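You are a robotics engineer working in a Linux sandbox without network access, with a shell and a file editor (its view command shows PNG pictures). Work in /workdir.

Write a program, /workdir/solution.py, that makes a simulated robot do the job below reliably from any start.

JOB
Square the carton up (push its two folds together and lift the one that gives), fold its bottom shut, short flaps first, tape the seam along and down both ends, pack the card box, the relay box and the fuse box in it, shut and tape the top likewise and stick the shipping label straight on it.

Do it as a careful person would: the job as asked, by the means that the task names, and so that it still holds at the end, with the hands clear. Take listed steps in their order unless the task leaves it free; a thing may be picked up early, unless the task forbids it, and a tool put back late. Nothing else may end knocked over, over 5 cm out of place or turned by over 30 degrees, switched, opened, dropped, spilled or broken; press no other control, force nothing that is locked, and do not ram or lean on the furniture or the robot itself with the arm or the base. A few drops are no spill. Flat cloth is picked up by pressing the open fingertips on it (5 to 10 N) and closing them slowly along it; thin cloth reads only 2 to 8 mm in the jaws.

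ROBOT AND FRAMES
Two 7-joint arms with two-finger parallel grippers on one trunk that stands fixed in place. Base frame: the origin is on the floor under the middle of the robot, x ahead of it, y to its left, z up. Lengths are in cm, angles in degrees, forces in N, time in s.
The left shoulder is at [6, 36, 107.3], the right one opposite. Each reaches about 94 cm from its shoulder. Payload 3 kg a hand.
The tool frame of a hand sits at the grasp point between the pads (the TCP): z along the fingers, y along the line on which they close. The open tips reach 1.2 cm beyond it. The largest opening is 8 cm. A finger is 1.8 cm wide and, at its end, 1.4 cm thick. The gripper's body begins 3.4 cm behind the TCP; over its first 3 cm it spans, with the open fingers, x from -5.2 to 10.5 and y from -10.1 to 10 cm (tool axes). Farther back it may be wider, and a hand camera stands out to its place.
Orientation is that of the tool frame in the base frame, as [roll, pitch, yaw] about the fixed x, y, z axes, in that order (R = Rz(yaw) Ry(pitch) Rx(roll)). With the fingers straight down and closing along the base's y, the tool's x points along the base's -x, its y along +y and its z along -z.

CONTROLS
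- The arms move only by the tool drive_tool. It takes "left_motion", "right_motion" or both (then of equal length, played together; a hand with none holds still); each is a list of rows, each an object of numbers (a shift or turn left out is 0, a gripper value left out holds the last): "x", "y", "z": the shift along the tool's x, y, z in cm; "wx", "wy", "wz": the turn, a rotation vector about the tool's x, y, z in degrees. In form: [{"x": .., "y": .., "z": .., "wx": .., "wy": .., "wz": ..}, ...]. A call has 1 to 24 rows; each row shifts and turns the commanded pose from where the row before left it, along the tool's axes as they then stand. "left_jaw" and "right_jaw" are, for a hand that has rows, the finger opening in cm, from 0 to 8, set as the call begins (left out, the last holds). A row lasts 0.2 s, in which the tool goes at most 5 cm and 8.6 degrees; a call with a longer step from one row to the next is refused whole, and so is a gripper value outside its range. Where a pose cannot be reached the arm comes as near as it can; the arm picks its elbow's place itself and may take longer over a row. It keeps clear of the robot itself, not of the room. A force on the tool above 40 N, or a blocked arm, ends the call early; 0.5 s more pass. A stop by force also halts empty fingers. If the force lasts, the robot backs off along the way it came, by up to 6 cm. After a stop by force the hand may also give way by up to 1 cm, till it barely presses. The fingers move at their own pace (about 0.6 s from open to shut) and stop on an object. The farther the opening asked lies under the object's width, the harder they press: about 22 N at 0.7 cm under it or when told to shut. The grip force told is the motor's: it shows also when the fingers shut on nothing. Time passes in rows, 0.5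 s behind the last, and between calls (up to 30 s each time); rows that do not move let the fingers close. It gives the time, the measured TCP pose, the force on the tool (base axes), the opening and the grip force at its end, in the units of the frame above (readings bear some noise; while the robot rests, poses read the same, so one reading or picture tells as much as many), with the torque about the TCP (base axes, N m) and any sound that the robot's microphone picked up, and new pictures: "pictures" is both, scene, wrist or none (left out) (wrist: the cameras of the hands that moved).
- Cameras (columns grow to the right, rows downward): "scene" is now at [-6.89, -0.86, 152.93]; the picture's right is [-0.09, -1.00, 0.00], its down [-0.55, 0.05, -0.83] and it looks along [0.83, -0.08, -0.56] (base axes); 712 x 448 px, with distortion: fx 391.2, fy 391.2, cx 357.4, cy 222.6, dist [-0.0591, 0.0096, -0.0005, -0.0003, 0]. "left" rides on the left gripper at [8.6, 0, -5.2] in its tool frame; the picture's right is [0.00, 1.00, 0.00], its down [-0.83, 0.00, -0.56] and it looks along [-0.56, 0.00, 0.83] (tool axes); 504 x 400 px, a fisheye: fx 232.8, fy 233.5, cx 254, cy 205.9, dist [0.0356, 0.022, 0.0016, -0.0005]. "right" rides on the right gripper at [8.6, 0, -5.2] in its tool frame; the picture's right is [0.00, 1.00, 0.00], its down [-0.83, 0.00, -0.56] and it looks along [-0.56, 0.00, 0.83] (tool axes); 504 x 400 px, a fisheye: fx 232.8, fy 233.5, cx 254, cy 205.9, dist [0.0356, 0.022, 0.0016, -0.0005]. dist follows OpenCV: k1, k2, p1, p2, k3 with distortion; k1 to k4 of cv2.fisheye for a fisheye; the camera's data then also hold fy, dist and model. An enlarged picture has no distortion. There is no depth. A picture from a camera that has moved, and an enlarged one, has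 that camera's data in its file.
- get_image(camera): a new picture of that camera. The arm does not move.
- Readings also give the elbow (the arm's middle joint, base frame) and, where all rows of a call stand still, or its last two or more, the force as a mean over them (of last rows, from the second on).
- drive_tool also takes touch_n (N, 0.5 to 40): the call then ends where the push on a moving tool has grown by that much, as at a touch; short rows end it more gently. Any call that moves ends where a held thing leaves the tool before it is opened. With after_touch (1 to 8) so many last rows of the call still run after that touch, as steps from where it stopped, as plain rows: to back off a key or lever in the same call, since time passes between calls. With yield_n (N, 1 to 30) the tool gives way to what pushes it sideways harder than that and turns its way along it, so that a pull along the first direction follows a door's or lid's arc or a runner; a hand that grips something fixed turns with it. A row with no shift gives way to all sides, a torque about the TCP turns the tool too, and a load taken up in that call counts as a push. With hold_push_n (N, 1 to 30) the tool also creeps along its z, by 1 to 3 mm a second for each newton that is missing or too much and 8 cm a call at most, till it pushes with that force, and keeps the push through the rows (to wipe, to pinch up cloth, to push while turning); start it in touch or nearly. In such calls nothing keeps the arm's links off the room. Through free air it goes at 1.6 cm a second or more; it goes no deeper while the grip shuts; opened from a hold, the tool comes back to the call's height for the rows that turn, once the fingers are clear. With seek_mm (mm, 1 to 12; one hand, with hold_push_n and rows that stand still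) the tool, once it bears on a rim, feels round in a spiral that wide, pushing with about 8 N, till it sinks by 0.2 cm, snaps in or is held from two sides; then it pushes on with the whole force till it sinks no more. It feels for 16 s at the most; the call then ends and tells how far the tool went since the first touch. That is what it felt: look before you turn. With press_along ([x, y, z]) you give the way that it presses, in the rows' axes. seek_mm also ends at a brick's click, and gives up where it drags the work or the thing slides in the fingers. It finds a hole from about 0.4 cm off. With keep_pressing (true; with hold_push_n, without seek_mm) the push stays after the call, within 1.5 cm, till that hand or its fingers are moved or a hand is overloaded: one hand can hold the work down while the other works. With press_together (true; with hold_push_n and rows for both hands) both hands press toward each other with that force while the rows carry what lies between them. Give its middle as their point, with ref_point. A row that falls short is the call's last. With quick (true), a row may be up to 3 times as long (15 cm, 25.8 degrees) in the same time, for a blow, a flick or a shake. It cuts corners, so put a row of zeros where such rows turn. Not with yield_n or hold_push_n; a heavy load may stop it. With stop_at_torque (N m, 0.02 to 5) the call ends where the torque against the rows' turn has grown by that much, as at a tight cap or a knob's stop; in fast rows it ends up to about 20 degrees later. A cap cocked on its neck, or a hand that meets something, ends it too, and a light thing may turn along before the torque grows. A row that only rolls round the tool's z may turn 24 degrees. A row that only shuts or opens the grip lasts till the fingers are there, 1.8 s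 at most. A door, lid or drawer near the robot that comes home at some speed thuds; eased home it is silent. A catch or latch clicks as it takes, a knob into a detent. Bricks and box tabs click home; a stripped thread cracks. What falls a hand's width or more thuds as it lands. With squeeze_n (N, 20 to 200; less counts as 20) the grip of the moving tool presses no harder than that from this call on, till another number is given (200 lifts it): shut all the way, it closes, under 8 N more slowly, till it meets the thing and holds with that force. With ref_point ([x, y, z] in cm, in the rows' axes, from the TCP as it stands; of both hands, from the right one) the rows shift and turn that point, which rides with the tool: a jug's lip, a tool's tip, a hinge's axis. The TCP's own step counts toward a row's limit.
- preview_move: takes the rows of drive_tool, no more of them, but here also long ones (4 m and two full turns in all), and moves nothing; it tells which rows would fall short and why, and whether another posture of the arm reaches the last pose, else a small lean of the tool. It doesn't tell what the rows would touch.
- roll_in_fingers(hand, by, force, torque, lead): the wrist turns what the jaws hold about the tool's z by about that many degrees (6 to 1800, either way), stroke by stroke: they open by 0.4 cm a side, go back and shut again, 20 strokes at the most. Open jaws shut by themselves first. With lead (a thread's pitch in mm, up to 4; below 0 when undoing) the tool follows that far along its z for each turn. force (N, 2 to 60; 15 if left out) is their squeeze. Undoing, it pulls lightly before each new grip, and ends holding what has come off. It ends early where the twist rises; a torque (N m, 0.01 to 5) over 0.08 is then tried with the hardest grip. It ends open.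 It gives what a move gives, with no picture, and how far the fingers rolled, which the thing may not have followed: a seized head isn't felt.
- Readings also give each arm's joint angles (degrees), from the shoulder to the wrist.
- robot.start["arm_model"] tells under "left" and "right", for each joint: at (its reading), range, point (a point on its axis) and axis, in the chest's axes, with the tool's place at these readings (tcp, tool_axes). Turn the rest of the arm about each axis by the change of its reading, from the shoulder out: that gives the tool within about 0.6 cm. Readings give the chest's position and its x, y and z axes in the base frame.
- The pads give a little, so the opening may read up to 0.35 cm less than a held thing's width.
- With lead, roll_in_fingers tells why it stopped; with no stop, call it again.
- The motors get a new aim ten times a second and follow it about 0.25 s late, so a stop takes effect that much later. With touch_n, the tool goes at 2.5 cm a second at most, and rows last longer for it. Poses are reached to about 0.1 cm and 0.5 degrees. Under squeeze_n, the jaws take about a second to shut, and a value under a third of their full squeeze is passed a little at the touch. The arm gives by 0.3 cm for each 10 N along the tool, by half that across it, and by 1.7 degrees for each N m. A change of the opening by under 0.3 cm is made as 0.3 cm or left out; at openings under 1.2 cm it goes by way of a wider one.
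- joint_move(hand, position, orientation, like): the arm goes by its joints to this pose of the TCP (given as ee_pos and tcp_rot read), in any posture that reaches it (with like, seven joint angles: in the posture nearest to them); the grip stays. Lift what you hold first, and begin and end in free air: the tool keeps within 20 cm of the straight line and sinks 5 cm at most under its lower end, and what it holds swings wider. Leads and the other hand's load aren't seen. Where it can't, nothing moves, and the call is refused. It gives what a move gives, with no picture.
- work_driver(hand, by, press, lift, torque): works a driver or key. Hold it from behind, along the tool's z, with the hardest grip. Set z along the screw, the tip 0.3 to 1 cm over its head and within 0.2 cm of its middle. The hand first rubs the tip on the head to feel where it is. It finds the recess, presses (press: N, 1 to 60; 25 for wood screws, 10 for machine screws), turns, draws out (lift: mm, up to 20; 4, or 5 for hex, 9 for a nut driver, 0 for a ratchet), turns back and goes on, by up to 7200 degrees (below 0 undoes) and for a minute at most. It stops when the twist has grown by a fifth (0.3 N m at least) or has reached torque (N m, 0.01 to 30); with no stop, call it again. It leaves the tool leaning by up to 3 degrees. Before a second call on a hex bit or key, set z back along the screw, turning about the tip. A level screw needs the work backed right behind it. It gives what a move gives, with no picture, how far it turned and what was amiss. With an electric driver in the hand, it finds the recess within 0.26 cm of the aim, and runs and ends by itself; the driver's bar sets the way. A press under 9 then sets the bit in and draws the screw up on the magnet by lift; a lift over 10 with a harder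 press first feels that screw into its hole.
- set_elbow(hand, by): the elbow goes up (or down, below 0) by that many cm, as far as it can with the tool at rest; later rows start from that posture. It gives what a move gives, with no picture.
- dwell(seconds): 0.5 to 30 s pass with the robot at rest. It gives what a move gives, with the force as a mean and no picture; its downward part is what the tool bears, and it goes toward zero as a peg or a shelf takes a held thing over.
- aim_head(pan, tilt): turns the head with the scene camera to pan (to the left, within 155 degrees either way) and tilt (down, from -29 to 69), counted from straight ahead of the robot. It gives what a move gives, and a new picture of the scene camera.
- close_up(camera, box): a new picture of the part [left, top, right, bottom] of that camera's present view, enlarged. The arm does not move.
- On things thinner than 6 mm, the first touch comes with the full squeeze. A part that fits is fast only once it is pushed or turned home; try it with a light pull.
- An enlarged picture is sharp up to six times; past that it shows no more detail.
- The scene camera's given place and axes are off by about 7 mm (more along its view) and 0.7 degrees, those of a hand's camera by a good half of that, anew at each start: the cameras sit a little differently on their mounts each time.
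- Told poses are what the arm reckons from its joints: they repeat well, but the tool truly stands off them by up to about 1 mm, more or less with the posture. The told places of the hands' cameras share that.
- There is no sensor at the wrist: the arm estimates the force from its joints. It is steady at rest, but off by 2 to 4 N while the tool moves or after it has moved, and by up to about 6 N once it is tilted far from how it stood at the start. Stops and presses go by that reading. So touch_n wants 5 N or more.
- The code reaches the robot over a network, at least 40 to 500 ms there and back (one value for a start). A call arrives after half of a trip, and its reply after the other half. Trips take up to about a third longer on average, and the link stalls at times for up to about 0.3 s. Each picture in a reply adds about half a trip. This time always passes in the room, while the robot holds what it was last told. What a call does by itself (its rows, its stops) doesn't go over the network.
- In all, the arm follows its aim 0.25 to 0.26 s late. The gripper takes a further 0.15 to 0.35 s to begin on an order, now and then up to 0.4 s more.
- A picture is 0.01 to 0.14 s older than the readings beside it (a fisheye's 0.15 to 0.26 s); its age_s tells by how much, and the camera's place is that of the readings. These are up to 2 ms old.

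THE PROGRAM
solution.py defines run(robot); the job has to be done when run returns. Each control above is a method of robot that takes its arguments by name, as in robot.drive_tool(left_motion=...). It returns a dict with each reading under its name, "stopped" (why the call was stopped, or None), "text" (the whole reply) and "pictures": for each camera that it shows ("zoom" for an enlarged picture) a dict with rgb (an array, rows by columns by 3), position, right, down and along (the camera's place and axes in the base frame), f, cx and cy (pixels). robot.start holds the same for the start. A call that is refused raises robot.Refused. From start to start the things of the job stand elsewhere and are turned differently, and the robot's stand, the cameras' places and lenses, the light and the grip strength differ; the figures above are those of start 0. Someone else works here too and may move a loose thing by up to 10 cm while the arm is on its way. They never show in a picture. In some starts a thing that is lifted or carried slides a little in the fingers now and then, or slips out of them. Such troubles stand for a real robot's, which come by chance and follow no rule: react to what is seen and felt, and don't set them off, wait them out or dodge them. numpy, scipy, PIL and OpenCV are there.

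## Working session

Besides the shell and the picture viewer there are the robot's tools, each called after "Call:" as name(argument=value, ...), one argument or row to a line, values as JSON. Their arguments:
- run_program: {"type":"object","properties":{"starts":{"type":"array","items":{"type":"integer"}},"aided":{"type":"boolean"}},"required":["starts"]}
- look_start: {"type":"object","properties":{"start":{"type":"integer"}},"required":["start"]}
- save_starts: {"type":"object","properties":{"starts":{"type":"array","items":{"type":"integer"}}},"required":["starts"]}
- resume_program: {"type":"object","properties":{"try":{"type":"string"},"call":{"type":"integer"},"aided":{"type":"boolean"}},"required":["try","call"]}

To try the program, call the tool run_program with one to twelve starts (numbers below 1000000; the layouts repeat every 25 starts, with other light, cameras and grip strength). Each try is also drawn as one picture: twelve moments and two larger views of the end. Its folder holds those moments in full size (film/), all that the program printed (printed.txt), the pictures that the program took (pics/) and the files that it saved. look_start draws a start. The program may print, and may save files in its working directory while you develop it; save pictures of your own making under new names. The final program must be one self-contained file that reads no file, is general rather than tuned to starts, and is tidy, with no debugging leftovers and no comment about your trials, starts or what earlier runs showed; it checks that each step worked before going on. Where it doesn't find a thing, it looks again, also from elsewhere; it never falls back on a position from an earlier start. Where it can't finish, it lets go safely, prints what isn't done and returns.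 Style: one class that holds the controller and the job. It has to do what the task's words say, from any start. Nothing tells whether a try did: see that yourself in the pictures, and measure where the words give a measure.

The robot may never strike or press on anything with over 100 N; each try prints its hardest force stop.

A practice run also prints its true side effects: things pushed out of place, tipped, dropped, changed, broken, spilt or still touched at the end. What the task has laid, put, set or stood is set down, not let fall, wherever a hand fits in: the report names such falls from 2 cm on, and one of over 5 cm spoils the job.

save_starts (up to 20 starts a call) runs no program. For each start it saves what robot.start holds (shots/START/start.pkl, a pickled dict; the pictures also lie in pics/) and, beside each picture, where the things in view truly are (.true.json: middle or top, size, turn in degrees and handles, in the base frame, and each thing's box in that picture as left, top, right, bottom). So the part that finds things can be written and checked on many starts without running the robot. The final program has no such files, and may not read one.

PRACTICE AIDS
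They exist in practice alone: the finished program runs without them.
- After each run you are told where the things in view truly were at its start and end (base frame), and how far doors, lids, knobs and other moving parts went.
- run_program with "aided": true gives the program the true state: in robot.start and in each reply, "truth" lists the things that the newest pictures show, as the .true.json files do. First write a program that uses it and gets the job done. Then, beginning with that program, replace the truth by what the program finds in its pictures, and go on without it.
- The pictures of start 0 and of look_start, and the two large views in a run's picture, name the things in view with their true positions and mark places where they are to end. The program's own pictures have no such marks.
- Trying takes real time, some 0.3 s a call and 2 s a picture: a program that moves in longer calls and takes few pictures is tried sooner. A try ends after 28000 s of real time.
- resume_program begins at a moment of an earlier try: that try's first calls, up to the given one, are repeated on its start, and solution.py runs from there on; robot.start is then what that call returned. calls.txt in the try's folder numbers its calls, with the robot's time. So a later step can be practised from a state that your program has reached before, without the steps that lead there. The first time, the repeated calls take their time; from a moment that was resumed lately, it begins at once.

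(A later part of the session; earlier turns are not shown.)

```bash
cd /workdir && wc -l src/*.py && cat src/a_head.py src/b_geo.py
```

```text
   45 src/a_head.py
  303 src/b_geo.py
  197 src/c_vis.py
  340 src/d_ctl.py
  109 src/e_box.py
  147 src/f_erect.py
   37 src/g_fold.py
  117 src/h_gun.py
   87 src/h_tape.py
  119 src/i_pack.py
   64 src/j_label.py
   53 src/z_run.py
 1618 total
"""Erects, packs, tapes and labels a carton with two arms.

Lengths are in cm, angles in degrees and forces in N, all in the robot's base frame.
Every thing is modelled as a set of cuboids. The same models serve to find the things
by their outlines in the pictures and to keep the hands clear of them.
"""
import itertools
import math

import cv2
import numpy as np
from scipy.optimize import least_squares
from scipy.spatial.transform import Rotation

LEFT, RIGHT = 'left', 'right'
HANDS = (LEFT, RIGHT)
SIDE = {LEFT: 1, RIGHT: -1}
TABLE = 74.0
INWARD = {LEFT: np.array([0, -1, 0]), RIGHT: np.array([0, 1, 0])}
UP = np.array([0.0, 0.0, 1.0])
DOWN = np.diag([-1.0, 1.0, -1.0])       # tool axes: fingers down, camera toward the robot
TIP = 1.2                               # from the tool's centre to the fingertips

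# The carton: half its inner length, width and wall height, its board and its flaps.
HALF_L, HALF_W, HALF_H, BOARD, FLAP = 12.0, 8.5, 5.05, 0.35, 8.6
BOTTOM_RIM, TOP_RIM = TABLE + 18.7, TABLE + 10.3    # its upper hinges when it is upside down, and upright
BOXES = {'card box': (15.0, 5.4, 3.6), 'relay box': (10.5, 4.8, 2.8), 'fuse box': (8.5, 4.2, 3.2)}
COLOURS = {'carton': 'brown', 'card box': 'black', 'relay box': 'white', 'fuse box': 'yellow'}
LEG = 5.3                               # how far the tape runs down an end wall
LABEL, FEEDER = (11.4, 7.6), (11.8, 12.0, 7.5)

# The tape gun, in its own axes: from the handle to the roller, toward the roll, and up.
GUN_Z = TABLE + 2.9
ROLL, ROLLER, HANDLE = np.array([3.68, 1.05, 0]), np.array([14.15, -5.05, 0]), np.array([-4.0, -1.7, 0.2])

# Where the hands wait and look from (x, y, z, yaw), and where each thing is looked for (x, y, yaws).
PARK = {LEFT: (42, 52, 110, 0), RIGHT: (42, -60, 110, 0)}
LOOKOUTS = {RIGHT: ((66, -40, 106, 0), (70, -36, 102, 90), (76, -30, 106, 170)),
            LEFT: ((66, 0, 106, 0), (66, -4, 100, -90), (70, -4, 106, -170))}
GUN_LOOKOUTS = (((60, -52, 106, 0), (72, -54, 106, 90), (77, -48, 106, 170)), ((72, -30, 106, 30), (78, -24, 106, 130)))
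ZONES = {'carton': ((56, 88), (-45, -2), range(-40, 41, 5)), 'label': ((70, 102), (-16, 26), range(-60, 61, 10)),
         'gun': ((64, 100), (-88, -42), range(-50, 61, 10)), 'fuse box': ((55, 100), (-22, 42), range(0, 180, 10)),
         'relay box': ((55, 100), (-22, 42), range(0, 180, 10)), 'card box': ((55, 100), (-22, 42), range(0, 360, 10))}


# ---------------------------------------------------------------- geometry

def vec(*values):
    return np.array(values, float)


def unit(v):
    return v / np.linalg.norm(v, axis=-1, keepdims=True)


def sin(angle):
    return math.sin(math.radians(angle))


def cos(angle):
    return math.cos(math.radians(angle))


def rx(a):
    return np.array([[1, 0, 0], [0, cos(a), -sin(a)], [0, sin(a), cos(a)]])


def ry(a):
    return np.array([[cos(a), 0, sin(a)], [0, 1, 0], [-sin(a), 0, cos(a)]])


def rz(a):
    return np.array([[cos(a), -sin(a), 0], [sin(a), cos(a), 0], [0, 0, 1]])


def wrap(angle, period=360):
    return (angle + period / 2) % period - period / 2


def turn_between(a, b):
    """Rotation vector, in degrees and in a's axes, that turns axes a into axes b."""
    return Rotation.from_matrix(a.T @ b).as_rotvec(degrees=True)


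def turned(axes, turn):
    return axes @ Rotation.from_rotvec(turn, degrees=True).as_matrix()


def cuboid(centre, half, axes=np.eye(3)):
    """A cuboid as the 3 x 4 map of the cube from -1 to 1."""
    return np.column_stack([axes * half, centre])


def disc(centre, radius, half_height, slabs=8):
    half = (radius * cos(90 / slabs), radius * sin(90 / slabs), half_height)
    return [cuboid(centre, half, rz(180 * i / slabs)) for i in range(slabs)]


def placed(parts, position, axes):
    parts = axes @ np.array(parts)
    parts[:, :, 3] += position
    return parts


def grown(parts, margin):
    return parts * (1 + margin * vec(1, 1, 1, 0) / np.linalg.norm(parts, axis=1, keepdims=True))


def on_table(parts, pose, z=TABLE):
    return placed(parts, vec(pose[0], pose[1], z), rz(pose[2]))


def within(frame, pose):
    """A hand's pose in the base frame, given one in a frame (x, y, yaw) that lies on the floor."""
    return vec(frame[0], frame[1], 0) + rz(frame[2]) @ pose[0], rz(frame[2]) @ pose[1]


def moved(frame, x=0.0, y=0.0, yaw=0.0):
    return vec(*within(frame, (vec(x, y, 0), DOWN))[0][:2], frame[2] + yaw)


def raised(pose, by):
    return pose[0] + by * UP, pose[1]


def backed(pose, by):
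    return pose[0] - by * pose[1][:, 2], pose[1]


def between(a, b, share):
    return a[0] + share * (b[0] - a[0]), turned(a[1], share * turn_between(a[1], b[1]))


def gap(parts, others):
    """The least distance between two sets of cuboids, or a little less; below 0 where they overlap."""
    a, b = (np.swapaxes(p, 2, 3) for p in np.broadcast_arrays(parts[:, None], others[None]))
    edges = np.concatenate([a[:, :, :3], b[:, :, :3]], 2)
    crossed = np.cross(a[:, :, :3, None], b[:, :, None, :3]).reshape(*a.shape[:2], 9, 3)
    ways = np.swapaxes(unit(np.concatenate([edges, crossed], 2) + 1e-9), 2, 3)
    return (abs((a - b)[:, :, 3:] @ ways) - abs(edges @ ways).sum(2, keepdims=True)).max(3).min()


def pierced(parts, eye, points):
    """Whether the line of sight to each point passes through one of the cuboids."""
    hit = np.zeros(len(points), bool)
    for part in parts:
        inverse = np.linalg.inv(part[:, :3])
        start, way = inverse @ (eye - part[:, 3]), (points - eye) @ inverse.T + 1e-12
        a, b = (-1 - start) / way, (1 - start) / way
        hit |= np.maximum(np.minimum(a, b).max(1), 0) < np.maximum(a, b).min(1)
    return hit


def edge_points(parts, spacing):
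    """Points along all edges: their cuboid's number, their place on the cube and their edge's axis."""
    number, place, axis = [], [], []
    for i, part in enumerate(parts):
        for k in range(3):
            count = int(2 * np.linalg.norm(part[:, k]) / spacing + 0.5)
            along = (2 * np.arange(count) + 1) / max(count, 1) - 1
            for a, b in itertools.product((-1, 1), repeat=2):
                place.append(np.roll(np.column_stack([along, along * 0 + a, along * 0 + b]), k, 1))
                number += [i] * count
                axis += [k] * count
    place = np.vstack(place)
    return np.array(number), np.column_stack([place, np.ones(len(place))]), np.array(axis)


def points_of(parts, number, place):
    return np.einsum('nij,nj->ni', parts[number], place)


def skeleton(parts):
    return points_of(parts, *edge_points(parts, 0.7)[:2])


# ---------------------------------------------------------------- models

def carton_parts(corner=90.0, upper=(0, 0, 0, 0), lower=(0, 0, 0, 0)):
    """Walls and flaps round the middle of a carton whose length lies along x.

    corner is the angle between its walls. The flaps are listed right, far, left, near;
    their angles count inward from straight.
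    """
    along, across = vec(HALF_L, 0, 0), HALF_W * vec(cos(corner), sin(corner), 0)
    parts = []
    for i, (middle, half) in enumerate(((-across, along), (along, across), (across, -along), (-along, -across))):
        width = np.linalg.norm(half)
        axes = rz(math.degrees(math.atan2(half[1], half[0])))
        middle = middle - axes[:, 1] * BOARD / 2
        hinge = HALF_H - BOARD * (i % 2)
        parts.append(cuboid(middle, (width, BOARD / 2, hinge), axes))
        for way, angle in ((1, upper[i]), (-1, lower[i])):
            flap = axes @ rx(-way * angle)
            centre = middle + way * (hinge * UP + FLAP / 2 * flap[:, 2])
            parts.append(cuboid(centre, (width - BOARD, BOARD / 2, FLAP / 2), flap))
    return np.array(parts)


def lying_carton(pose, corner):
    """The carton on its side. pose is that of the wall it lies on."""
    middle = vec(0, -HALF_W * cos(corner), BOARD + HALF_W * sin(corner))
    return on_table(placed(carton_parts(corner), middle, rz(-90) @ rx(90)), pose)


def standing_carton(pose, rim, corner, flaps):
    """The carton with its upper hinges at the height rim: on its shut bottom, or on its open top flaps."""
    lower = 90 if rim == TOP_RIM else 0
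    return on_table(carton_parts(corner, flaps, [lower] * 4), pose, rim - HALF_H)


def sheet_parts(size, pose, z):
    return on_table([cuboid(0 * UP, (size[0] / 2, size[1] / 2, 0.02))], pose, z)


def feeder_parts(label_pose):
    size = vec(*FEEDER)
    feeder = on_table([cuboid((2.6, 0, size[2] / 2 - 0.1), size / 2)], label_pose)
    return np.vstack([feeder, sheet_parts(LABEL, label_pose, TABLE + size[2])])


def gun_parts(place, axes):
    """The gun's red handle, its orange roll, the red hub on that, and the head with its side plate."""
    parts = ([cuboid((-8.73, -1.69, -0.11), (6.38, 0.94, 1.52))], disc(ROLL, 5.4, 2.5), disc(ROLL + 2.4 * UP, 3.7, 0.05),
             [cuboid((11, -3.7, 0), (4.3, 2.6, 2.9)), cuboid((4.8, -1.3, -2.8), (8.3, 2.7, 0.1))])
    return [placed(part, place, axes) for part in parts]


def hand_parts(pose, opening):
    parts = [cuboid((0, 0, -7.55), (2.2, 10.1, 3.95)), cuboid((-4.1, 0, -6.55), (1.1, 1.6, 1.85)),
             cuboid((9.15, 0, -6.8), (1.65, 1.3, 1.7)), cuboid((0, 0, -17), (4.2, 4.2, 5.7)),
             cuboid((0, 6.5, -14.3), (2, 2.3, 2.7))]
    for side in (1, -1):
        parts += [cuboid((0, side * (opening / 2 + 0.7), 0), (0.9, 0.7, TIP)),
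                  cuboid((0, side * (opening / 2 + 1.1), -2.6), (1.0, 1.1, 1.0))]
    return placed(parts, *pose)


# ---------------------------------------------------------------- poses of the hands

def leaning(hand, tilt):
    """Tool axes with the jaws along x, the camera outward and the fingertips leading inward by tilt."""
    return rx(-SIDE[hand] * tilt) @ rz(-SIDE[hand] * 90) @ DOWN


def tip_at(point, axes, edge=0.0):
    """The pose that puts the fingertips at the point; edge is along their width."""
    return point - axes @ vec(edge, 0, TIP), axes


def at_fold(hand, x, inward, z, tilt=8.0, roll=0.0):
    """The fingertips' leading edge at the flat carton's fold, in the carton's frame. roll lifts the hand's far end."""
    fold = HALF_L if hand == LEFT else -HALF_L - 2 * HALF_W
    return tip_at(vec(x, fold - SIDE[hand] * inward, z + 1.4 * sin(roll)), ry(-roll) @ leaning(hand, tilt), -0.9)


def beside(hand, x, y, z, tilt):
    """The fingertips y out from the seam on the hand's own side, in the carton's frame."""
    return tip_at(vec(x, SIDE[hand] * y, z), leaning(hand, tilt))


def on_flap(hand, rim, angle, tilt, x, radius):
    """The fingertips on the outside of a long flap that is folded in by the angle."""
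    out = BOARD / 2 + 0.9 * abs(cos(angle + tilt))
    y = HALF_W + BOARD / 2 - radius * sin(angle) + out * cos(angle)
    return beside(hand, x, y, rim + radius * cos(angle) + out * sin(angle), tilt)


def sideways(hand, middle, roll, half, droop=0.0):
    """The fingertips against a wall that is half away from middle. At roll 0 the camera is on top."""
    side, droop = SIDE[hand], droop * cos(roll)
    axes = ry(roll) @ rx(side * 90) @ rz(side * 90) @ ry(-droop)
    return tip_at(middle + vec(0, side * (half + 0.9 * abs(sin(droop))), 0), axes)


def box_grasps(size, firm):
    """Grasps of a box in its own frame, from the plainest on. Those that aren't firm may be askew or at its very end."""
    length, _, height = size
    options = itertools.product((0, 1, -1, 2, -2, 3, -3), (0, 16, -16, 30, -30, 42), (0, 180), (0, 30, -30))
    for shift, pitch, flip, skew in sorted(options, key=lambda o: abs(o[0]) + abs(o[1]) / 12 + abs(o[3])):
        along = shift * (length / 2 - 1.5) / 3
        if not firm or (abs(along) < 4.5 and not skew):
            yield vec(along, 0, TABLE + height - 0.7), rz(flip + skew) @ DOWN @ ry(pitch)


def on_handle(along=HANDLE[0]):
    """The grasp of the lying gun, in its frame on the floor."""
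    return vec(along, HANDLE[1], GUN_Z + HANDLE[2]), ry(-19) @ DOWN


def handle_grasp(place, axes, along, pitch, flip, side):
    """A grasp of the gun however it lies, from side degrees round the handle. flip turns the camera toward the roller."""
    point = vec(along, HANDLE[1], 0) + rx(side) @ (HANDLE * UP)
    return place + axes @ point, axes @ rx(side) @ ry(-pitch) @ rz(flip) @ DOWN


def taping(x, z, lean, twist=0.0, slid=0.0):
    """The pose that holds the gun's roller on the seam at x and z, with the handle leaning toward the robot.

    twist turns the hand alone, which presses the roller toward the robot; slid is how far the gun hangs low.
    """
    gun = ry(-lean) @ rx(90) @ rz(-90)
    return vec(x, 0, z) + gun @ (HANDLE - ROLLER - (slid, 0, 0)), ry(twist) @ gun @ ry(-19.7) @ DOWN


def pinching(heading, z, pitch, back=0.0):
    """The left hand's pinch of the label's near left corner, in the label's frame on the floor."""
    corner = vec(0.4 - LABEL[0] / 2, LABEL[1] / 2 - 0.5, z)
    return corner - back * rz(heading)[:, 0], rz(heading) @ ry(90 + pitch) @ rz(-90)


def dab(x, y, z, tilt=0):
    """The right hand's fingertips z over the shut top, in a frame on the floor."""
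    return tip_at(vec(x, y, TOP_RIM + 0.2 + z), leaning(RIGHT, tilt), 0.9 * (tilt > 0))


def from_shoulder(hand, place):
    return place - vec(6, 36 * SIDE[hand], 107.3)


def bearing(hand, place):
    x, y, _ = from_shoulder(hand, place)
    return math.degrees(math.atan2(y, x))


def wrist_angle(hand, pose):
    """About what the last joint reads when the fingers point down in this pose."""
    yaw = math.degrees(math.atan2(-pose[1][0, 1], pose[1][1, 1]))
    return wrap(SIDE[hand] * (yaw - bearing(hand, pose[0])) + 45) - 45


def usual_posture(hand, pose):
    """Joint angles that leave the joints free to go on from the pose, with the fingers down or for the label."""
    if pose[1][2, 2] > -0.6:
        return 10, 50, 15, 90, 120, 20, -55
    return -SIDE[hand] * bearing(hand, pose[0]), 0, 0, 115, 0, 60, wrist_angle(hand, pose)


def stretch(hand, pose):
    """How far the arm's wrist is from its shoulder, as a share of what is comfortable."""
    x, y, z = from_shoulder(hand, pose[0]) @ pose[1]
    return math.hypot(math.hypot(x, y) - 8.8, z - 20.7) / 70.3


def reachable(hand, pose, most=1.0):
    return stretch(hand, pose) < most and -204 < wrist_angle(hand, pose) < 100
```

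```bash
cd /workdir && cat src/d_ctl.py
```

```text
# ---------------------------------------------------------------- the robot at work

class Packer:
    """Drives the two arms through the job. A step that goes wrong raises RuntimeError."""

    def __init__(self, robot):
        self.robot, self.reading, self.heard = robot, robot.start, ''
        self.aim = {hand: self.pose(hand) for hand in HANDS}
        self.mounts = {camera: np.zeros(6) for camera in (LEFT, RIGHT, 'scene')}
        self.grey, self.head = {}, None
        self.things = {}                # x, y and yaw of what stands on the table
        self.rolled = dict.fromkeys(ZONES, 0)   # how far each thing has rolled about its length
        self.load = self.source = None  # what has been taken up and not yet put down, and the pose it was taken in
        self.rim = None                 # the height of the carton's upper hinges, once it stands
        self.angles = vec(2, 0, 0, 0, 0)    # the angle between its walls, and those of its upper flaps
        self.rest = {}                  # each hand's force reading before it began to press
        self.bench = self.rack = None   # where the carton is worked on, and where a fallen gun is laid out
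        self.front = self.left_edge = self.gun_home = None

    # ------------------------------------------------------------ moving

    def pose(self, hand):
        turn = Rotation.from_euler('xyz', self.reading[hand + '_tcp_rot'], degrees=True)
        return vec(*self.reading[hand + '_ee_pos']), turn.as_matrix()

    def force(self, hand):
        return vec(*self.reading[hand + '_ft_force'])

    def opening(self, hand):
        return self.reading[hand + '_grip_width']

    def holds(self, hand):
        return self.reading[hand + '_finger_force'] > 5 and self.opening(hand) > 1

    def call(self, control, **arguments):
        reply = getattr(self.robot, control)(**arguments)
        if 'left_ee_pos' in reply:
            self.reading = reply
        self.heard += ' '.join(line for line in reply['text'].split('\n') if 'heard:' in line)
        return reply

    def move(self, ways, frame=(0, 0, 0), step=4.0, turn=8.0, jaws=None, touch=None, **extras):
        """Takes the hands together through their lists of poses, which are given in frame.

        With touch, a push of that size ends the move. Returns whether the move came to its end.
        """
        tracks = {hand: [self.aim[hand]] for hand in ways}
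        for goals in zip(*ways.values()):
            legs = {hand: (tracks[hand][-1], within(frame, goal)) for hand, goal in zip(ways, goals)}
            count = int(max(max(np.linalg.norm(a[0] - b[0]) / step, np.linalg.norm(turn_between(a[1], b[1])) / turn)
                            for a, b in legs.values())) + 1
            for hand, (a, b) in legs.items():
                tracks[hand] += [between(a, b, (i + 1) / count) for i in range(count)]
        for first in range(0, len(tracks[hand]) - 1, 24):
            arguments = dict(extras, touch_n=touch) if touch else dict(extras)
            for hand, track in tracks.items():
                part = track[first:first + 25]
                rows = [map(float, (*(b[0] - a[0]) @ a[1], *turn_between(a[1], b[1]))) for a, b in zip(part, part[1:])]
                arguments[hand + '_motion'] = [dict(zip(('x', 'y', 'z', 'wx', 'wy', 'wz'), row)) for row in rows]
                if jaws is not None:
                    arguments[hand + '_jaw'] = float(jaws)
                self.aim[hand] = part[-1]
            stopped = self.call('drive_tool', **arguments)['stopped']
            for hand in tracks:
                lag = np.linalg.norm(self.aim[hand][0] - self.pose(hand)[0]) - 0.06 * np.linalg.norm(self.force(hand))
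                if stopped or lag > 3 or f'{hand} hand out of reach' in self.reading['text']:
                    self.aim[hand] = self.pose(hand)
                if lag > 3 and not stopped:
                    raise RuntimeError(f'the {hand} hand fell short')
            if stopped and not (touch and 'force' in stopped):
                raise RuntimeError(stopped)
            if stopped:
                return False
        return True

    def together(self, way, **options):
        return self.move({hand: way(hand) for hand in HANDS}, **options)

    def lift(self, hand, by, **options):
        return self.move({hand: [raised(self.aim[hand], by)]}, **options)

    def grip(self, hand, opening, force=200):
        self.move({hand: [self.aim[hand]] * 5}, jaws=opening, squeeze_n=force)

    def clasp(self, hand, name, width, force=200, slack=0.5):
        """Closes the hand. Returns whether it holds a thing of that width."""
        self.grip(hand, width - 1 if force < 200 else 0, force)
        self.load, self.source = name, self.aim[hand]
        return -0.5 < self.opening(hand) - width < slack

    def release(self, hand, wider):
        if not self.holds(hand):
            raise RuntimeError(f'the {self.load} is no longer in the hand')
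        self.grip(hand, min(self.opening(hand) + wider, 8))
        self.load = None

    def aloft(self, hand, pose):
        """The pose lifted clear of all that is on the table, and drawn in as far as the arm's reach needs."""
        ceiling = max(100, skeleton(self.carton(vec(0, 0, 0)))[:, 2].max() + 9)
        place = vec(*pose[0][:2], max(pose[0][2], ceiling))
        while stretch(hand, (place, pose[1])) > 0.98:
            place -= unit(from_shoulder(hand, place) * (1, 1, 0))
        return place, pose[1]

    def swing(self, hand, pose):
        """Goes to the pose by the joints, into the arm's usual posture. Returns False if the arm finds no way."""
        try:
            self.call('joint_move', hand=hand, position=pose[0].tolist(), like=vec(*usual_posture(hand, pose)).tolist(),
                      orientation=Rotation.from_matrix(pose[1]).as_euler('xyz', degrees=True).tolist())
        except self.robot.Refused:
            return False
        if self.reading['stopped']:
            self.aim[hand] = self.pose(hand)
            raise RuntimeError(self.reading['stopped'])
        self.aim[hand] = pose
        return True

    def reach(self, hand, pose, jaws=None):
        """Goes up, over and down to the pose."""
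        up, over = self.aloft(hand, self.aim[hand]), self.aloft(hand, pose)
        if up[0][2] > self.aim[hand][0][2] + 0.5:
            self.move({hand: [up]})
        if not self.swing(hand, over):
            self.swing(hand, ((self.aim[hand][0] + over[0]) / 2, over[1]))
            if not self.swing(hand, over):
                self.move({hand: [over]})
        if jaws is not None or np.linalg.norm(over[0] - pose[0]) > 0.1:
            self.move({hand: [pose]}, jaws=jaws)

    def visit(self, hand, spot):
        pose = self.aloft(hand, (vec(*spot[:3]), rz(spot[3]) @ DOWN))
        if np.linalg.norm(pose[0] - self.aim[hand][0]) > 1:
            self.reach(hand, pose)

    def park(self, *hands):
        for hand in hands or HANDS:
            self.visit(hand, PARK[hand])

    def pressing(self, ways, frame):
        """The mean force with which the hands press along their ways, which are given in frame."""
        return np.mean([(self.rest[hand] - self.force(hand)) @ rz(frame[2]) @ way for hand, way in ways.items()])

    def press(self, ways, pose, frame, force, most, depth=0.0):
        """Moves the hands on by pose(hand, depth) till they press along their ways with the force. Returns that depth."""
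        if not depth:
            self.rest = {hand: self.force(hand) for hand in ways}
        while depth < most:
            self.move({hand: [pose(hand, depth)] for hand in ways}, frame, step=0.6)
            missing = force - self.pressing(ways, frame)
            if missing < 1:
                return depth
            depth += np.clip(missing / 25, 0.1, 0.6)
        raise RuntimeError('the carton is not where it was seen')

    def let_go(self):
        """Puts back what the hands still hold and takes them clear."""
        self.aim = {hand: self.pose(hand) for hand in HANDS}
        if (self.force(LEFT) - self.force(RIGHT))[1] > 14:
            self.together(lambda hand: [raised(self.aim[hand], -12)], step=1, touch=8)
        for hand in filter(self.holds, HANDS if self.load else ()):
            self.reach(hand, raised(self.source, 5))
            self.move({hand: [self.source]}, step=1, touch=8)
            self.grip(hand, min(self.opening(hand) + 1.5, 8))
        self.together(lambda hand: [backed(self.aim[hand], 5)], step=1, touch=15)
        self.park()

    # ------------------------------------------------------------ looking

    def view(self, picture, camera):
        axes = np.column_stack([picture['right'], picture['down'], picture['along']])
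        image = cv2.GaussianBlur(np.float32(picture['rgb']), (0, 0), 0.7)
        if camera in HANDS:     # leave out the lens's dark rim and the fingers
            row, column = np.indices(image.shape[:2])
            image[(np.hypot(column - picture['cx'], row - picture['cy']) > 255) | (row > 262)] = np.nan
        view = dict(picture, camera=camera, axes=Rotation.from_matrix(axes).as_matrix(), image=image)
        if camera not in self.grey:
            self.grey[camera] = np.float32(table_grey(view, self.mounts))
        image /= self.grey[camera]
        return view

    def look(self, hand):
        self.call('dwell', seconds=0.5)
        return self.view(self.call('get_image', camera=hand)['pictures'][hand], hand)

    def zoom(self, points):
        """An enlarged picture from the head that shows the points."""
        spots = np.column_stack(pixels(self.head, self.mounts, np.array(points, float)))
        box = np.clip([spots.min(0) - 12, spots.max(0) + 12], 0, self.head['rgb'].shape[1::-1])
        return self.view(self.call('close_up', camera='scene', box=[int(b) for b in box.flat])['pictures']['zoom'], 'scene')

    def carton(self, pose):
        """The carton's parts in its present shape. Five angles after x, y and yaw stand for another shape."""
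        corner, *flaps = pose[3:] if len(pose) > 3 else self.angles
        return standing_carton(pose, self.rim, corner, flaps) if self.rim else lying_carton(pose, corner)

    def size(self, name):
        return abs(rx(self.rolled[name])) @ BOXES[name]

    def solid(self, name, pose):
        """All parts of a thing that lies at the pose."""
        if name in BOXES:
            return on_table([cuboid(self.size(name)[2] / 2 * UP, self.size(name) / 2)], pose)
        if name == 'gun':
            return np.vstack(gun_parts(vec(*pose[:2], GUN_Z), rz(pose[2])))
        return self.carton(pose) if name == 'carton' else feeder_parts(pose)

    def shapes(self, name, pose):
        """The parts by which a thing is recognised, each with its colour."""
        if name == 'gun':
            return [(np.vstack(gun_parts(vec(*pose[:2], GUN_Z), rz(pose[2]))[:3:2]), 'red')]
        if name == 'label':
            return [(sheet_parts(LABEL, pose, TABLE + FEEDER[2]), 'white')]
        if name == 'relay box':
            return [(sheet_parts(self.size(name), pose, TABLE + self.size(name)[2]), 'white')]
        shapes = [(self.solid(name, pose), COLOURS[name])]
        if name == 'card box' and not self.rolled[name]:
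            shapes.append((sheet_parts((3.7, 3.2), moved(pose, 5), TABLE + BOXES[name][2]), 'white'))
        return shapes

    def bulk(self, *but):
        """The parts of everything on the table but the named things."""
        return np.vstack([np.zeros((0, 3, 4)), *(self.solid(*thing) for thing in self.things.items() if thing[0] not in but)])

    def settle(self, name, views, guess):
        """Fits a thing's pose to the views, starting from a guess. Returns how well it fits, or 0 if it isn't there."""
        if name == 'carton' and self.rim:
            guess = (*guess, *self.angles)
        pose, share = refine(views, self.mounts, lambda trial: self.shapes(name, trial), guess,
                             (3, 3, 15, 2, 4, 4, 4, 4)[:len(guess)], (1.5, 0.6, 0.3), self.bulk(name))
        if share < 0.55:
            return 0
        self.things[name] = pose[:3]
        return share

    def locate(self, name, view):
        """Searches a view for a thing. A box that has slipped may lie on any side."""
        def match(roll):
            self.rolled[name] = roll
            pose, score = search(view, self.mounts, lambda trial: self.shapes(name, trial), zone, yaws, self.bulk(name))
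            return score > 0.3 and self.settle(name, [view], pose)

        *zone, yaws = ZONES[name]
        if name == 'carton' and name in self.things:
            yaws = np.add(yaws, self.things[name][2])
        return match(max((0, 90, 180), key=match) if name == self.load else self.rolled[name])

    def find(self, name):
        """Looks for a thing with the head: where it was, then all round. Failing that, the hands look."""
        self.park()
        if name in self.things and name != self.load:
            view = self.zoom(np.vstack([skeleton(parts) for parts, _ in self.shapes(name, self.things[name])]))
            if self.settle(name, [view], self.things[name]):
                return
        reach = skeleton(self.shapes(name, vec(0, 0, 0))[0][0])
        corners = [reach + (x, y, 0) for x, y in itertools.product(*ZONES[name][:2])]
        if self.locate(name, self.zoom(np.vstack(corners))):
            return
        for hand, spots in LOOKOUTS.items():
            found = any(self.visit(hand, spot) or self.locate(name, self.look(hand)) for spot in spots)
            self.park(hand)
            if found:
                return
        raise RuntimeError(f'the {name} is not to be seen')

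    def stayed(self, name, *hands):
        """A last look from the hands before they close in. Returns False if the thing is elsewhere by now."""
        before, aims = self.things[name], dict(self.aim)
        seen = self.settle(name, [self.look(hand) for hand in hands], before)
        if not seen:
            self.find(name)
        shift = self.things[name] - before
        same = np.hypot(*shift[:2]) < 1.2 and abs(wrap(shift[2])) < 6
        if same and not seen:
            for hand in hands:
                self.reach(hand, aims[hand])
        return same

    def approach(self, name, poses, jaws):
        """Brings the hands to their poses in a thing's frame, anew if it has been moved. Returns that frame."""
        for _ in range(4):
            for hand, pose in poses.items():
                self.reach(hand, within(self.things[name], pose), jaws)
            if self.stayed(name, *poses):
                return self.things[name]
        raise RuntimeError(f'the {name} does not stay in its place')

    def expect(self, *flaps):
        """Checks that each flap has left its old place and shows at its new angle."""
        old, self.angles = self.angles, vec(90, *flaps)
        self.find('carton')
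        before, after = self.carton((*self.things['carton'], *old)), self.carton(self.things['carton'])
        view = self.zoom(skeleton(np.vstack([before, after])))
        for parts, others, there in ((before, after, False), (after, before, True)):
            for part in parts:
                points = np.vstack([skeleton(part[None] * (size, size, size, 1)) for size in (0.3, 0.55, 0.8)])
                points = points[~pierced(grown(others, 0.5), eye_of(view, self.mounts)[0], points)]
                if len(points) > 12:
                    brown = np.nanmean(likeness(colours_at(view, self.mounts, points[None]), 'brown'))
                    if brown < 0.6 if there else brown > 0.9:
                        raise RuntimeError('a flap is not as it should be')

    def calibrate(self):
        """Learns how the cameras sit on their mounts from seven views of the flat carton."""
        def mounts(numbers):
            return dict(self.mounts, left=numbers[:6], right=numbers[6:12])

        self.park()
        self.head = self.view(self.call('aim_head', pan=-14, tilt=42)['pictures']['scene'], 'scene')
        views = []
        for hand, spots in LOOKOUTS.items():
            for spot in spots:
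                self.visit(hand, spot)
                views.append(self.look(hand))
            self.park(hand)
        *zone, yaws = ZONES['carton']
        pose, _ = max((search(view, self.mounts, lambda trial: self.shapes('carton', trial), zone, yaws)
                       for view in views[::3]), key=lambda result: result[1])
        numbers, share = refine(views, mounts, lambda trial: self.shapes('carton', trial[12:]),
                                (*np.zeros(12), *pose), (*[0.25] * 12, 5, 5, 10), (2, 0.8, 0.4))
        flat = self.shapes('carton', numbers[12:])
        head, head_share = refine([self.zoom(skeleton(flat[0][0]))], lambda trial: {'scene': trial}, lambda _: flat,
                                  np.zeros(6), (0.4, 0.4, 0.7, 0.6, 0.6, 0.6), (6, 3, 1, 0.4))
        if min(share, head_share) < 0.85:
            raise RuntimeError('the pictures of the flat carton do not agree')
        self.mounts, self.things['carton'] = dict(mounts(numbers), scene=head), numbers[12:]

    def survey(self):
        """Finds the table's front and left edges and all things, and chooses the place of work."""
        self.calibrate()
        profile = np.nanmedian(colours_at(self.head, self.mounts, floor_plan((49, -12), (140, 350), 0.1))[..., 1], 1)
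        self.front = 49 + 0.1 * np.argmax(profile[:-6] - profile[6:])
        profile = np.nanmedian(colours_at(self.head, self.mounts, floor_plan((60, 24), (300, 280), 0.1))[..., 1], 0)
        self.left_edge = 23.3 + 0.1 * np.argmin(profile)
        farther = np.clip(self.front - 54.7, 0, 1.5)
        self.bench, self.rack = vec(67.5 + farther, -20, -6 - 2.7 * farther), vec(self.front + 14, -60, -15)
        for name in list(ZONES)[1:]:
            self.find(name)
        self.gun_home = self.things['gun']
```

```bash
cd /workdir && cat src/h_gun.py src/h_tape.py
```

```text
    # ------------------------------------------------------------ handling the gun

    def close_on_gun(self, grasp, side=0):
        """Goes the last bit to a grasp of the handle and closes the hand."""
        if not (self.move({RIGHT: [grasp]}, step=1, touch=10) and self.clasp(RIGHT, 'gun', 2.2 + 0.8 * abs(sin(side)))):
            self.grip(RIGHT, 6)
            raise RuntimeError('the gun is not in the hand')

    def leave_gun(self):
        self.release(RIGHT, 3)
        self.move({RIGHT: [backed(self.aim[RIGHT], 11)]}, step=2)

    def grip_gun(self, grasp):
        gun = self.approach('gun', {RIGHT: (grasp[0] + (-4, 0, 11), grasp[1])}, 5)
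        self.move({RIGHT: [raised(grasp, 4)]}, gun, step=2)
        self.close_on_gun(within(gun, grasp))

    def slide_gun(self, goal):
        self.grip_gun(on_handle(-10))
        self.move({RIGHT: [on_handle(-10)]}, goal, step=0.7, turn=3)
        self.things['gun'] = goal
        self.leave_gun()

    def slide_gun_home(self):
        self.find('gun')
        if (abs(self.things['gun'] - self.gun_home) > (1.5, 1.5, 10)).any():
            self.slide_gun(self.gun_home)
            self.find('gun')

    def spot_gun(self):
        """The place and axes of the gun, however it lies."""
        def shapes(trial):
            return list(zip(gun_parts(place + trial[:3], turned(axes, trial[3:])), ('red', 'orange')))

        low, high = vec(self.front - 3, -88, TABLE), vec(100, -10, TABLE + 26)
        self.find('carton')
        views = [self.zoom(list(itertools.product(*zip(low, high))))]
        for spots in GUN_LOOKOUTS:
            views += [self.visit(RIGHT, spot) or self.look(RIGHT) for spot in spots]
            place, axes = guess_gun(views, self.mounts, low, high)
            hidden = np.vstack([self.bulk('gun'), gun_parts(place, axes)[3][1:]])
            fit, share = refine(views, self.mounts, shapes, np.zeros(6), (1, 1, 1, 15, 8, 8), (2, 1.2, 0.6, 0.3), hidden)
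            if share > 0.6:
                return place + fit[:3], turned(axes, fit[3:])
        raise RuntimeError('the gun is not to be seen')

    def plan_gun_grasp(self, place, axes):
        """The numbers of the handiest grasp of the gun as it lies, or None."""
        def cost(option):
            along, _, flip, _ = option
            return 100 * handle_grasp(place, axes, *option)[1][2, 2] + abs(along + 8) + flip / 20

        pitches, sides = ((19, 0, -19), (0, 180)) if abs(axes[2, 2]) > 0.4 else ((70, 45, 19, 0, -19), (90, -90))
        others = np.vstack([self.bulk('gun'), [cuboid((80, -30, TABLE - 2), (40, 70, 2))]])
        for option in sorted(itertools.product((-4, -6, -8, -11, -14), pitches, (0, 180), sides), key=cost):
            way = [backed(handle_grasp(place, axes, *option), by) for by in (0, 5, 10)]
            if (way[0][1][2, 2] < -0.55 and all(reachable(RIGHT, pose, 1.02) for pose in way)
                    and min(gap(hand_parts(pose, 5), others) for pose in way) > 0.3
                    and gap(hand_parts(way[0], 5), np.vstack(gun_parts(place, axes))) > 0.05):
                return option
        return None

    def grasp_gun(self, place, axes, option):
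        grasp = handle_grasp(place, axes, *option)
        self.reach(RIGHT, backed(grasp, 10), 5)
        self.close_on_gun(grasp, option[3])
        return grasp

    def lay_gun_over(self, place, axes, option):
        """Tips the gun off its edge: onto its plate, unless the carton is on that side."""
        point, tool = self.grasp_gun(place, axes, option)
        way = unit(axes[:, 2] * (1, 1, 0)) * (1 if axes[1, 2] < -0.3 and place[1] > -52 else -1)
        pivot, turn = vec(*place[:2], TABLE) + 2.9 * way, turned(np.eye(3), 42 * np.cross(UP, way))
        self.move({RIGHT: [(pivot + turn @ (point - pivot), turn @ tool)]}, step=1, turn=4, touch=12)
        self.leave_gun()

    def drag_gun(self, place, axes, option):
        """Drags the gun to the rack and turns its handle toward the robot."""
        def on_rack(z, gun):
            return handle_grasp(vec(*self.rack[:2], z), gun, *option)

        grasp, (*_, flip, side) = self.grasp_gun(place, axes, option), option
        yaw = wrap(math.degrees(math.atan2(axes[1, 0], axes[0, 0])) + flip - 50) + 50 - flip
        turns = [axes] + [rz(turn) @ rx(side) for turn in np.linspace(yaw, self.rack[2], 6)]
        self.move({RIGHT: [raised(grasp, 1.5)] + [on_rack(place[2] + 1.5, turn) for turn in turns]}, step=1.5, turn=5)
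        self.move({RIGHT: [on_rack(GUN_Z, turns[-1])]}, step=1, touch=8)
        self.leave_gun()

    def flip_gun(self, place, axes):
        """Lifts the upturned gun by the handle's end till it hangs from the fingers, turns it round and lays it down."""
        self.grasp_gun(place, axes, (-13.5, 0, 0, 180))
        self.move({RIGHT: [(vec(2, 0, TABLE + 31), rz(yaw) @ DOWN) for yaw in (0, 90, 180)]}, self.rack, 2, 6)
        arc = [(vec(15 - 29 * sin(a), 0, TABLE + 29 * cos(a)), ry(-45) @ rz(180) @ DOWN) for a in range(0, 85, 12)]
        self.move({RIGHT: arc}, self.rack, 1.5, 5)
        self.leave_gun()

    def retrieve_gun(self):
        """Lays the fallen gun out again, one move at a time. If the hand has no room, the carton is moved aside."""
        for _ in range(7):
            place, axes = self.spot_gun()
            clear = axes[0, 0] > 0.8 and place[0] > self.front + 10 and place[1] < -53
            if clear and axes[2, 2] > 0.97:
                self.things['gun'] = vec(*place[:2], math.degrees(math.asin(axes[1, 0])))
                return
            option = self.plan_gun_grasp(place, axes)
            aside = [goal for goal in (moved(self.things['carton'], 0, y) for y in (9, 7, 5, 3))
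                     if goal[1] < self.bench[1] + 11 and gap(self.carton(goal), self.bulk('carton', 'gun')) > 0.3]
            if clear and axes[2, 2] < -0.9:
                self.flip_gun(place, axes)
            elif option:
                (self.lay_gun_over if option[3] % 180 else self.drag_gun)(place, axes, option)
            elif aside:
                self.slide_carton(aside[0], from_above=True)
            else:
                break
        raise RuntimeError('the gun cannot be laid out again')

    # ------------------------------------------------------------ taping

    def sealed(self):
        """Whether tape shows on both sides of the seam, all along the top and down the near wall."""
        self.find('carton')
        way = [(x, 0.2) for x in np.linspace(11, -11.5, 10)] + [(-HALF_L - BOARD, z) for z in (-1, -2.3, -3.6)]
        points = np.array([[within(self.things['carton'], (vec(x, y, self.rim + z), DOWN))[0] for x, z in way]
                           for y in (-5, -0.8, 0.8, 5)])
        r, _, b = np.moveaxis(colours_at(self.zoom(points.reshape(-1, 3)), self.mounts, points), -1, 0)
        warmth = (r - b) / (r + b + 0.15)
        return (warmth[1:3] > np.median(warmth[::3]) + 0.11).all()

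    def tape(self):
        """Fetches the gun, tapes the seam and lays the gun back."""
        if self.sealed():
            return
        if (abs(self.things['carton'] - self.bench) > (1, 2.5, 4.5)).any():
            self.slide_carton(self.bench)
        self.find('gun')
        for _ in range(3):
            handle = within(self.things['gun'], on_handle())
            excess = 70 * (stretch(RIGHT, handle) - 0.99)
            if excess > 0.7:
                self.slide_gun(self.things['gun'] - excess * unit(from_shoulder(RIGHT, handle[0]) * (1, 1, 0)))
        self.grip_gun(on_handle())
        try:
            self.lay_tape()
        finally:
            if self.holds(RIGHT):
                self.lay_gun_back()
        if not self.sealed():
            raise RuntimeError('the tape does not cover the seam')

    def lay_gun_back(self):
        """Lays the gun where it was. If it is still at the carton, it is first drawn off sideways."""
        (place, axes), gun, bench = self.aim[RIGHT], self.things['gun'], rz(self.bench[2])
        if place[1] > self.bench[1] - 8:
            off = vec(math.copysign(2.5, place[0] - self.bench[0]), 0, 1)
            self.move({RIGHT: [(place + bench @ off, axes), (place + bench @ (off + (0, -17, -1)), axes)]}, step=1.5)
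        self.move({RIGHT: [raised(on_handle(), 10), raised(on_handle(), 3)]}, gun, step=3, turn=6)
        self.move({RIGHT: [on_handle()]}, gun, step=0.7, touch=10)
        self.leave_gun()

    def lay_tape(self):
        """Rolls the tape up the far wall, along the seam and down the near wall."""
        def roll(*stations, twist=0, step=0.8):
            self.heard = ''
            self.move({RIGHT: [taping(x, top + z, lean, twist, slid) for x, z, lean in stations]}, carton, step, 4)

        def astride(z):
            return tip_at(vec(-7.7, 0, top + z), rz(-35) @ ry(-32) @ DOWN, 0.9)

        def aside(z):
            return tip_at(vec(min(71 - carton[0], 4), 5.8, top + z), leaning(LEFT, 35), 0.9)

        top, end, slid = self.rim + 0.2, HALF_L + BOARD + 1.2, 0.0
        self.reach(LEFT, within(self.things['carton'], astride(9)), 8)
        self.settle('carton', [self.look(LEFT)], self.things['carton'])
        carton = self.things['carton']
        self.move({LEFT: [astride(-0.4)]}, carton, step=1)
        self.move({RIGHT: [raised(self.aim[RIGHT], 14), within(moved(carton, 0, -18), taping(-3, top + 11, 0))]}, step=3)
        roll((4, 11, 0), (end + 0.8, 4, 0), step=3)
        roll((end + 0.8, -LEG, -1), (end, -LEG, -1), step=1.5)
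        for twist in (4, 7, 10):
            roll((end, -LEG, -1), twist=twist)
            roll((end, -0.7, -1), twist=twist, step=0.5)
            if 'rip' in self.heard:
                break
        else:
            raise RuntimeError('the tape does not take')
        roll((end + 0.2, -0.7, 0), (end + 0.2, 1, 0), (end - 1, 2, 0), (end - 2.7, 2, 0))
        slid = 0.9 - self.press({RIGHT: -UP}, lambda _, depth: taping(end - 2.7, top + 1.8 - depth, 0), carton, 9, 2)
        roll((end - 2.1, 0.9, 0), (2.5, 0.9, 0))
        self.angles = vec(90, 90, 90, 90, 90)
        self.move({LEFT: [astride(4), (vec(-7, 12, top + 8), rz(-55) @ ry(-32) @ DOWN), aside(5)]}, carton)
        self.move({LEFT: [aside(-0.5)]}, carton, step=1, jaws=6)
        roll((-4, 0.9, 0), (2 - end, 0.9, 10))
        roll(*[(1.5 - end, 1.6, lean) for lean in (15, 30, 45, 60, 75, 90)], (-end - 0.4, 1, 97), (-end - 0.4, -1, 97), step=2)
        x = -end - 0.4 + self.press({RIGHT: vec(1, 0, 0)}, lambda _, depth: taping(depth - end - 0.4, top - 1, 97, 0, slid),
                                    carton, 8, 2.5)
        roll((x, -LEG, 97), step=0.5)
        # A pull to the side parts the tape.
        away = [within(moved(carton, 0, y), taping(x + on, z, 97, 0, slid))
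                for y, on, z in ((0, -2, top - LEG), (-14, -2, TABLE + 8), (-20, 8, TABLE + 8))]
        self.move({RIGHT: away}, step=1.8)
```

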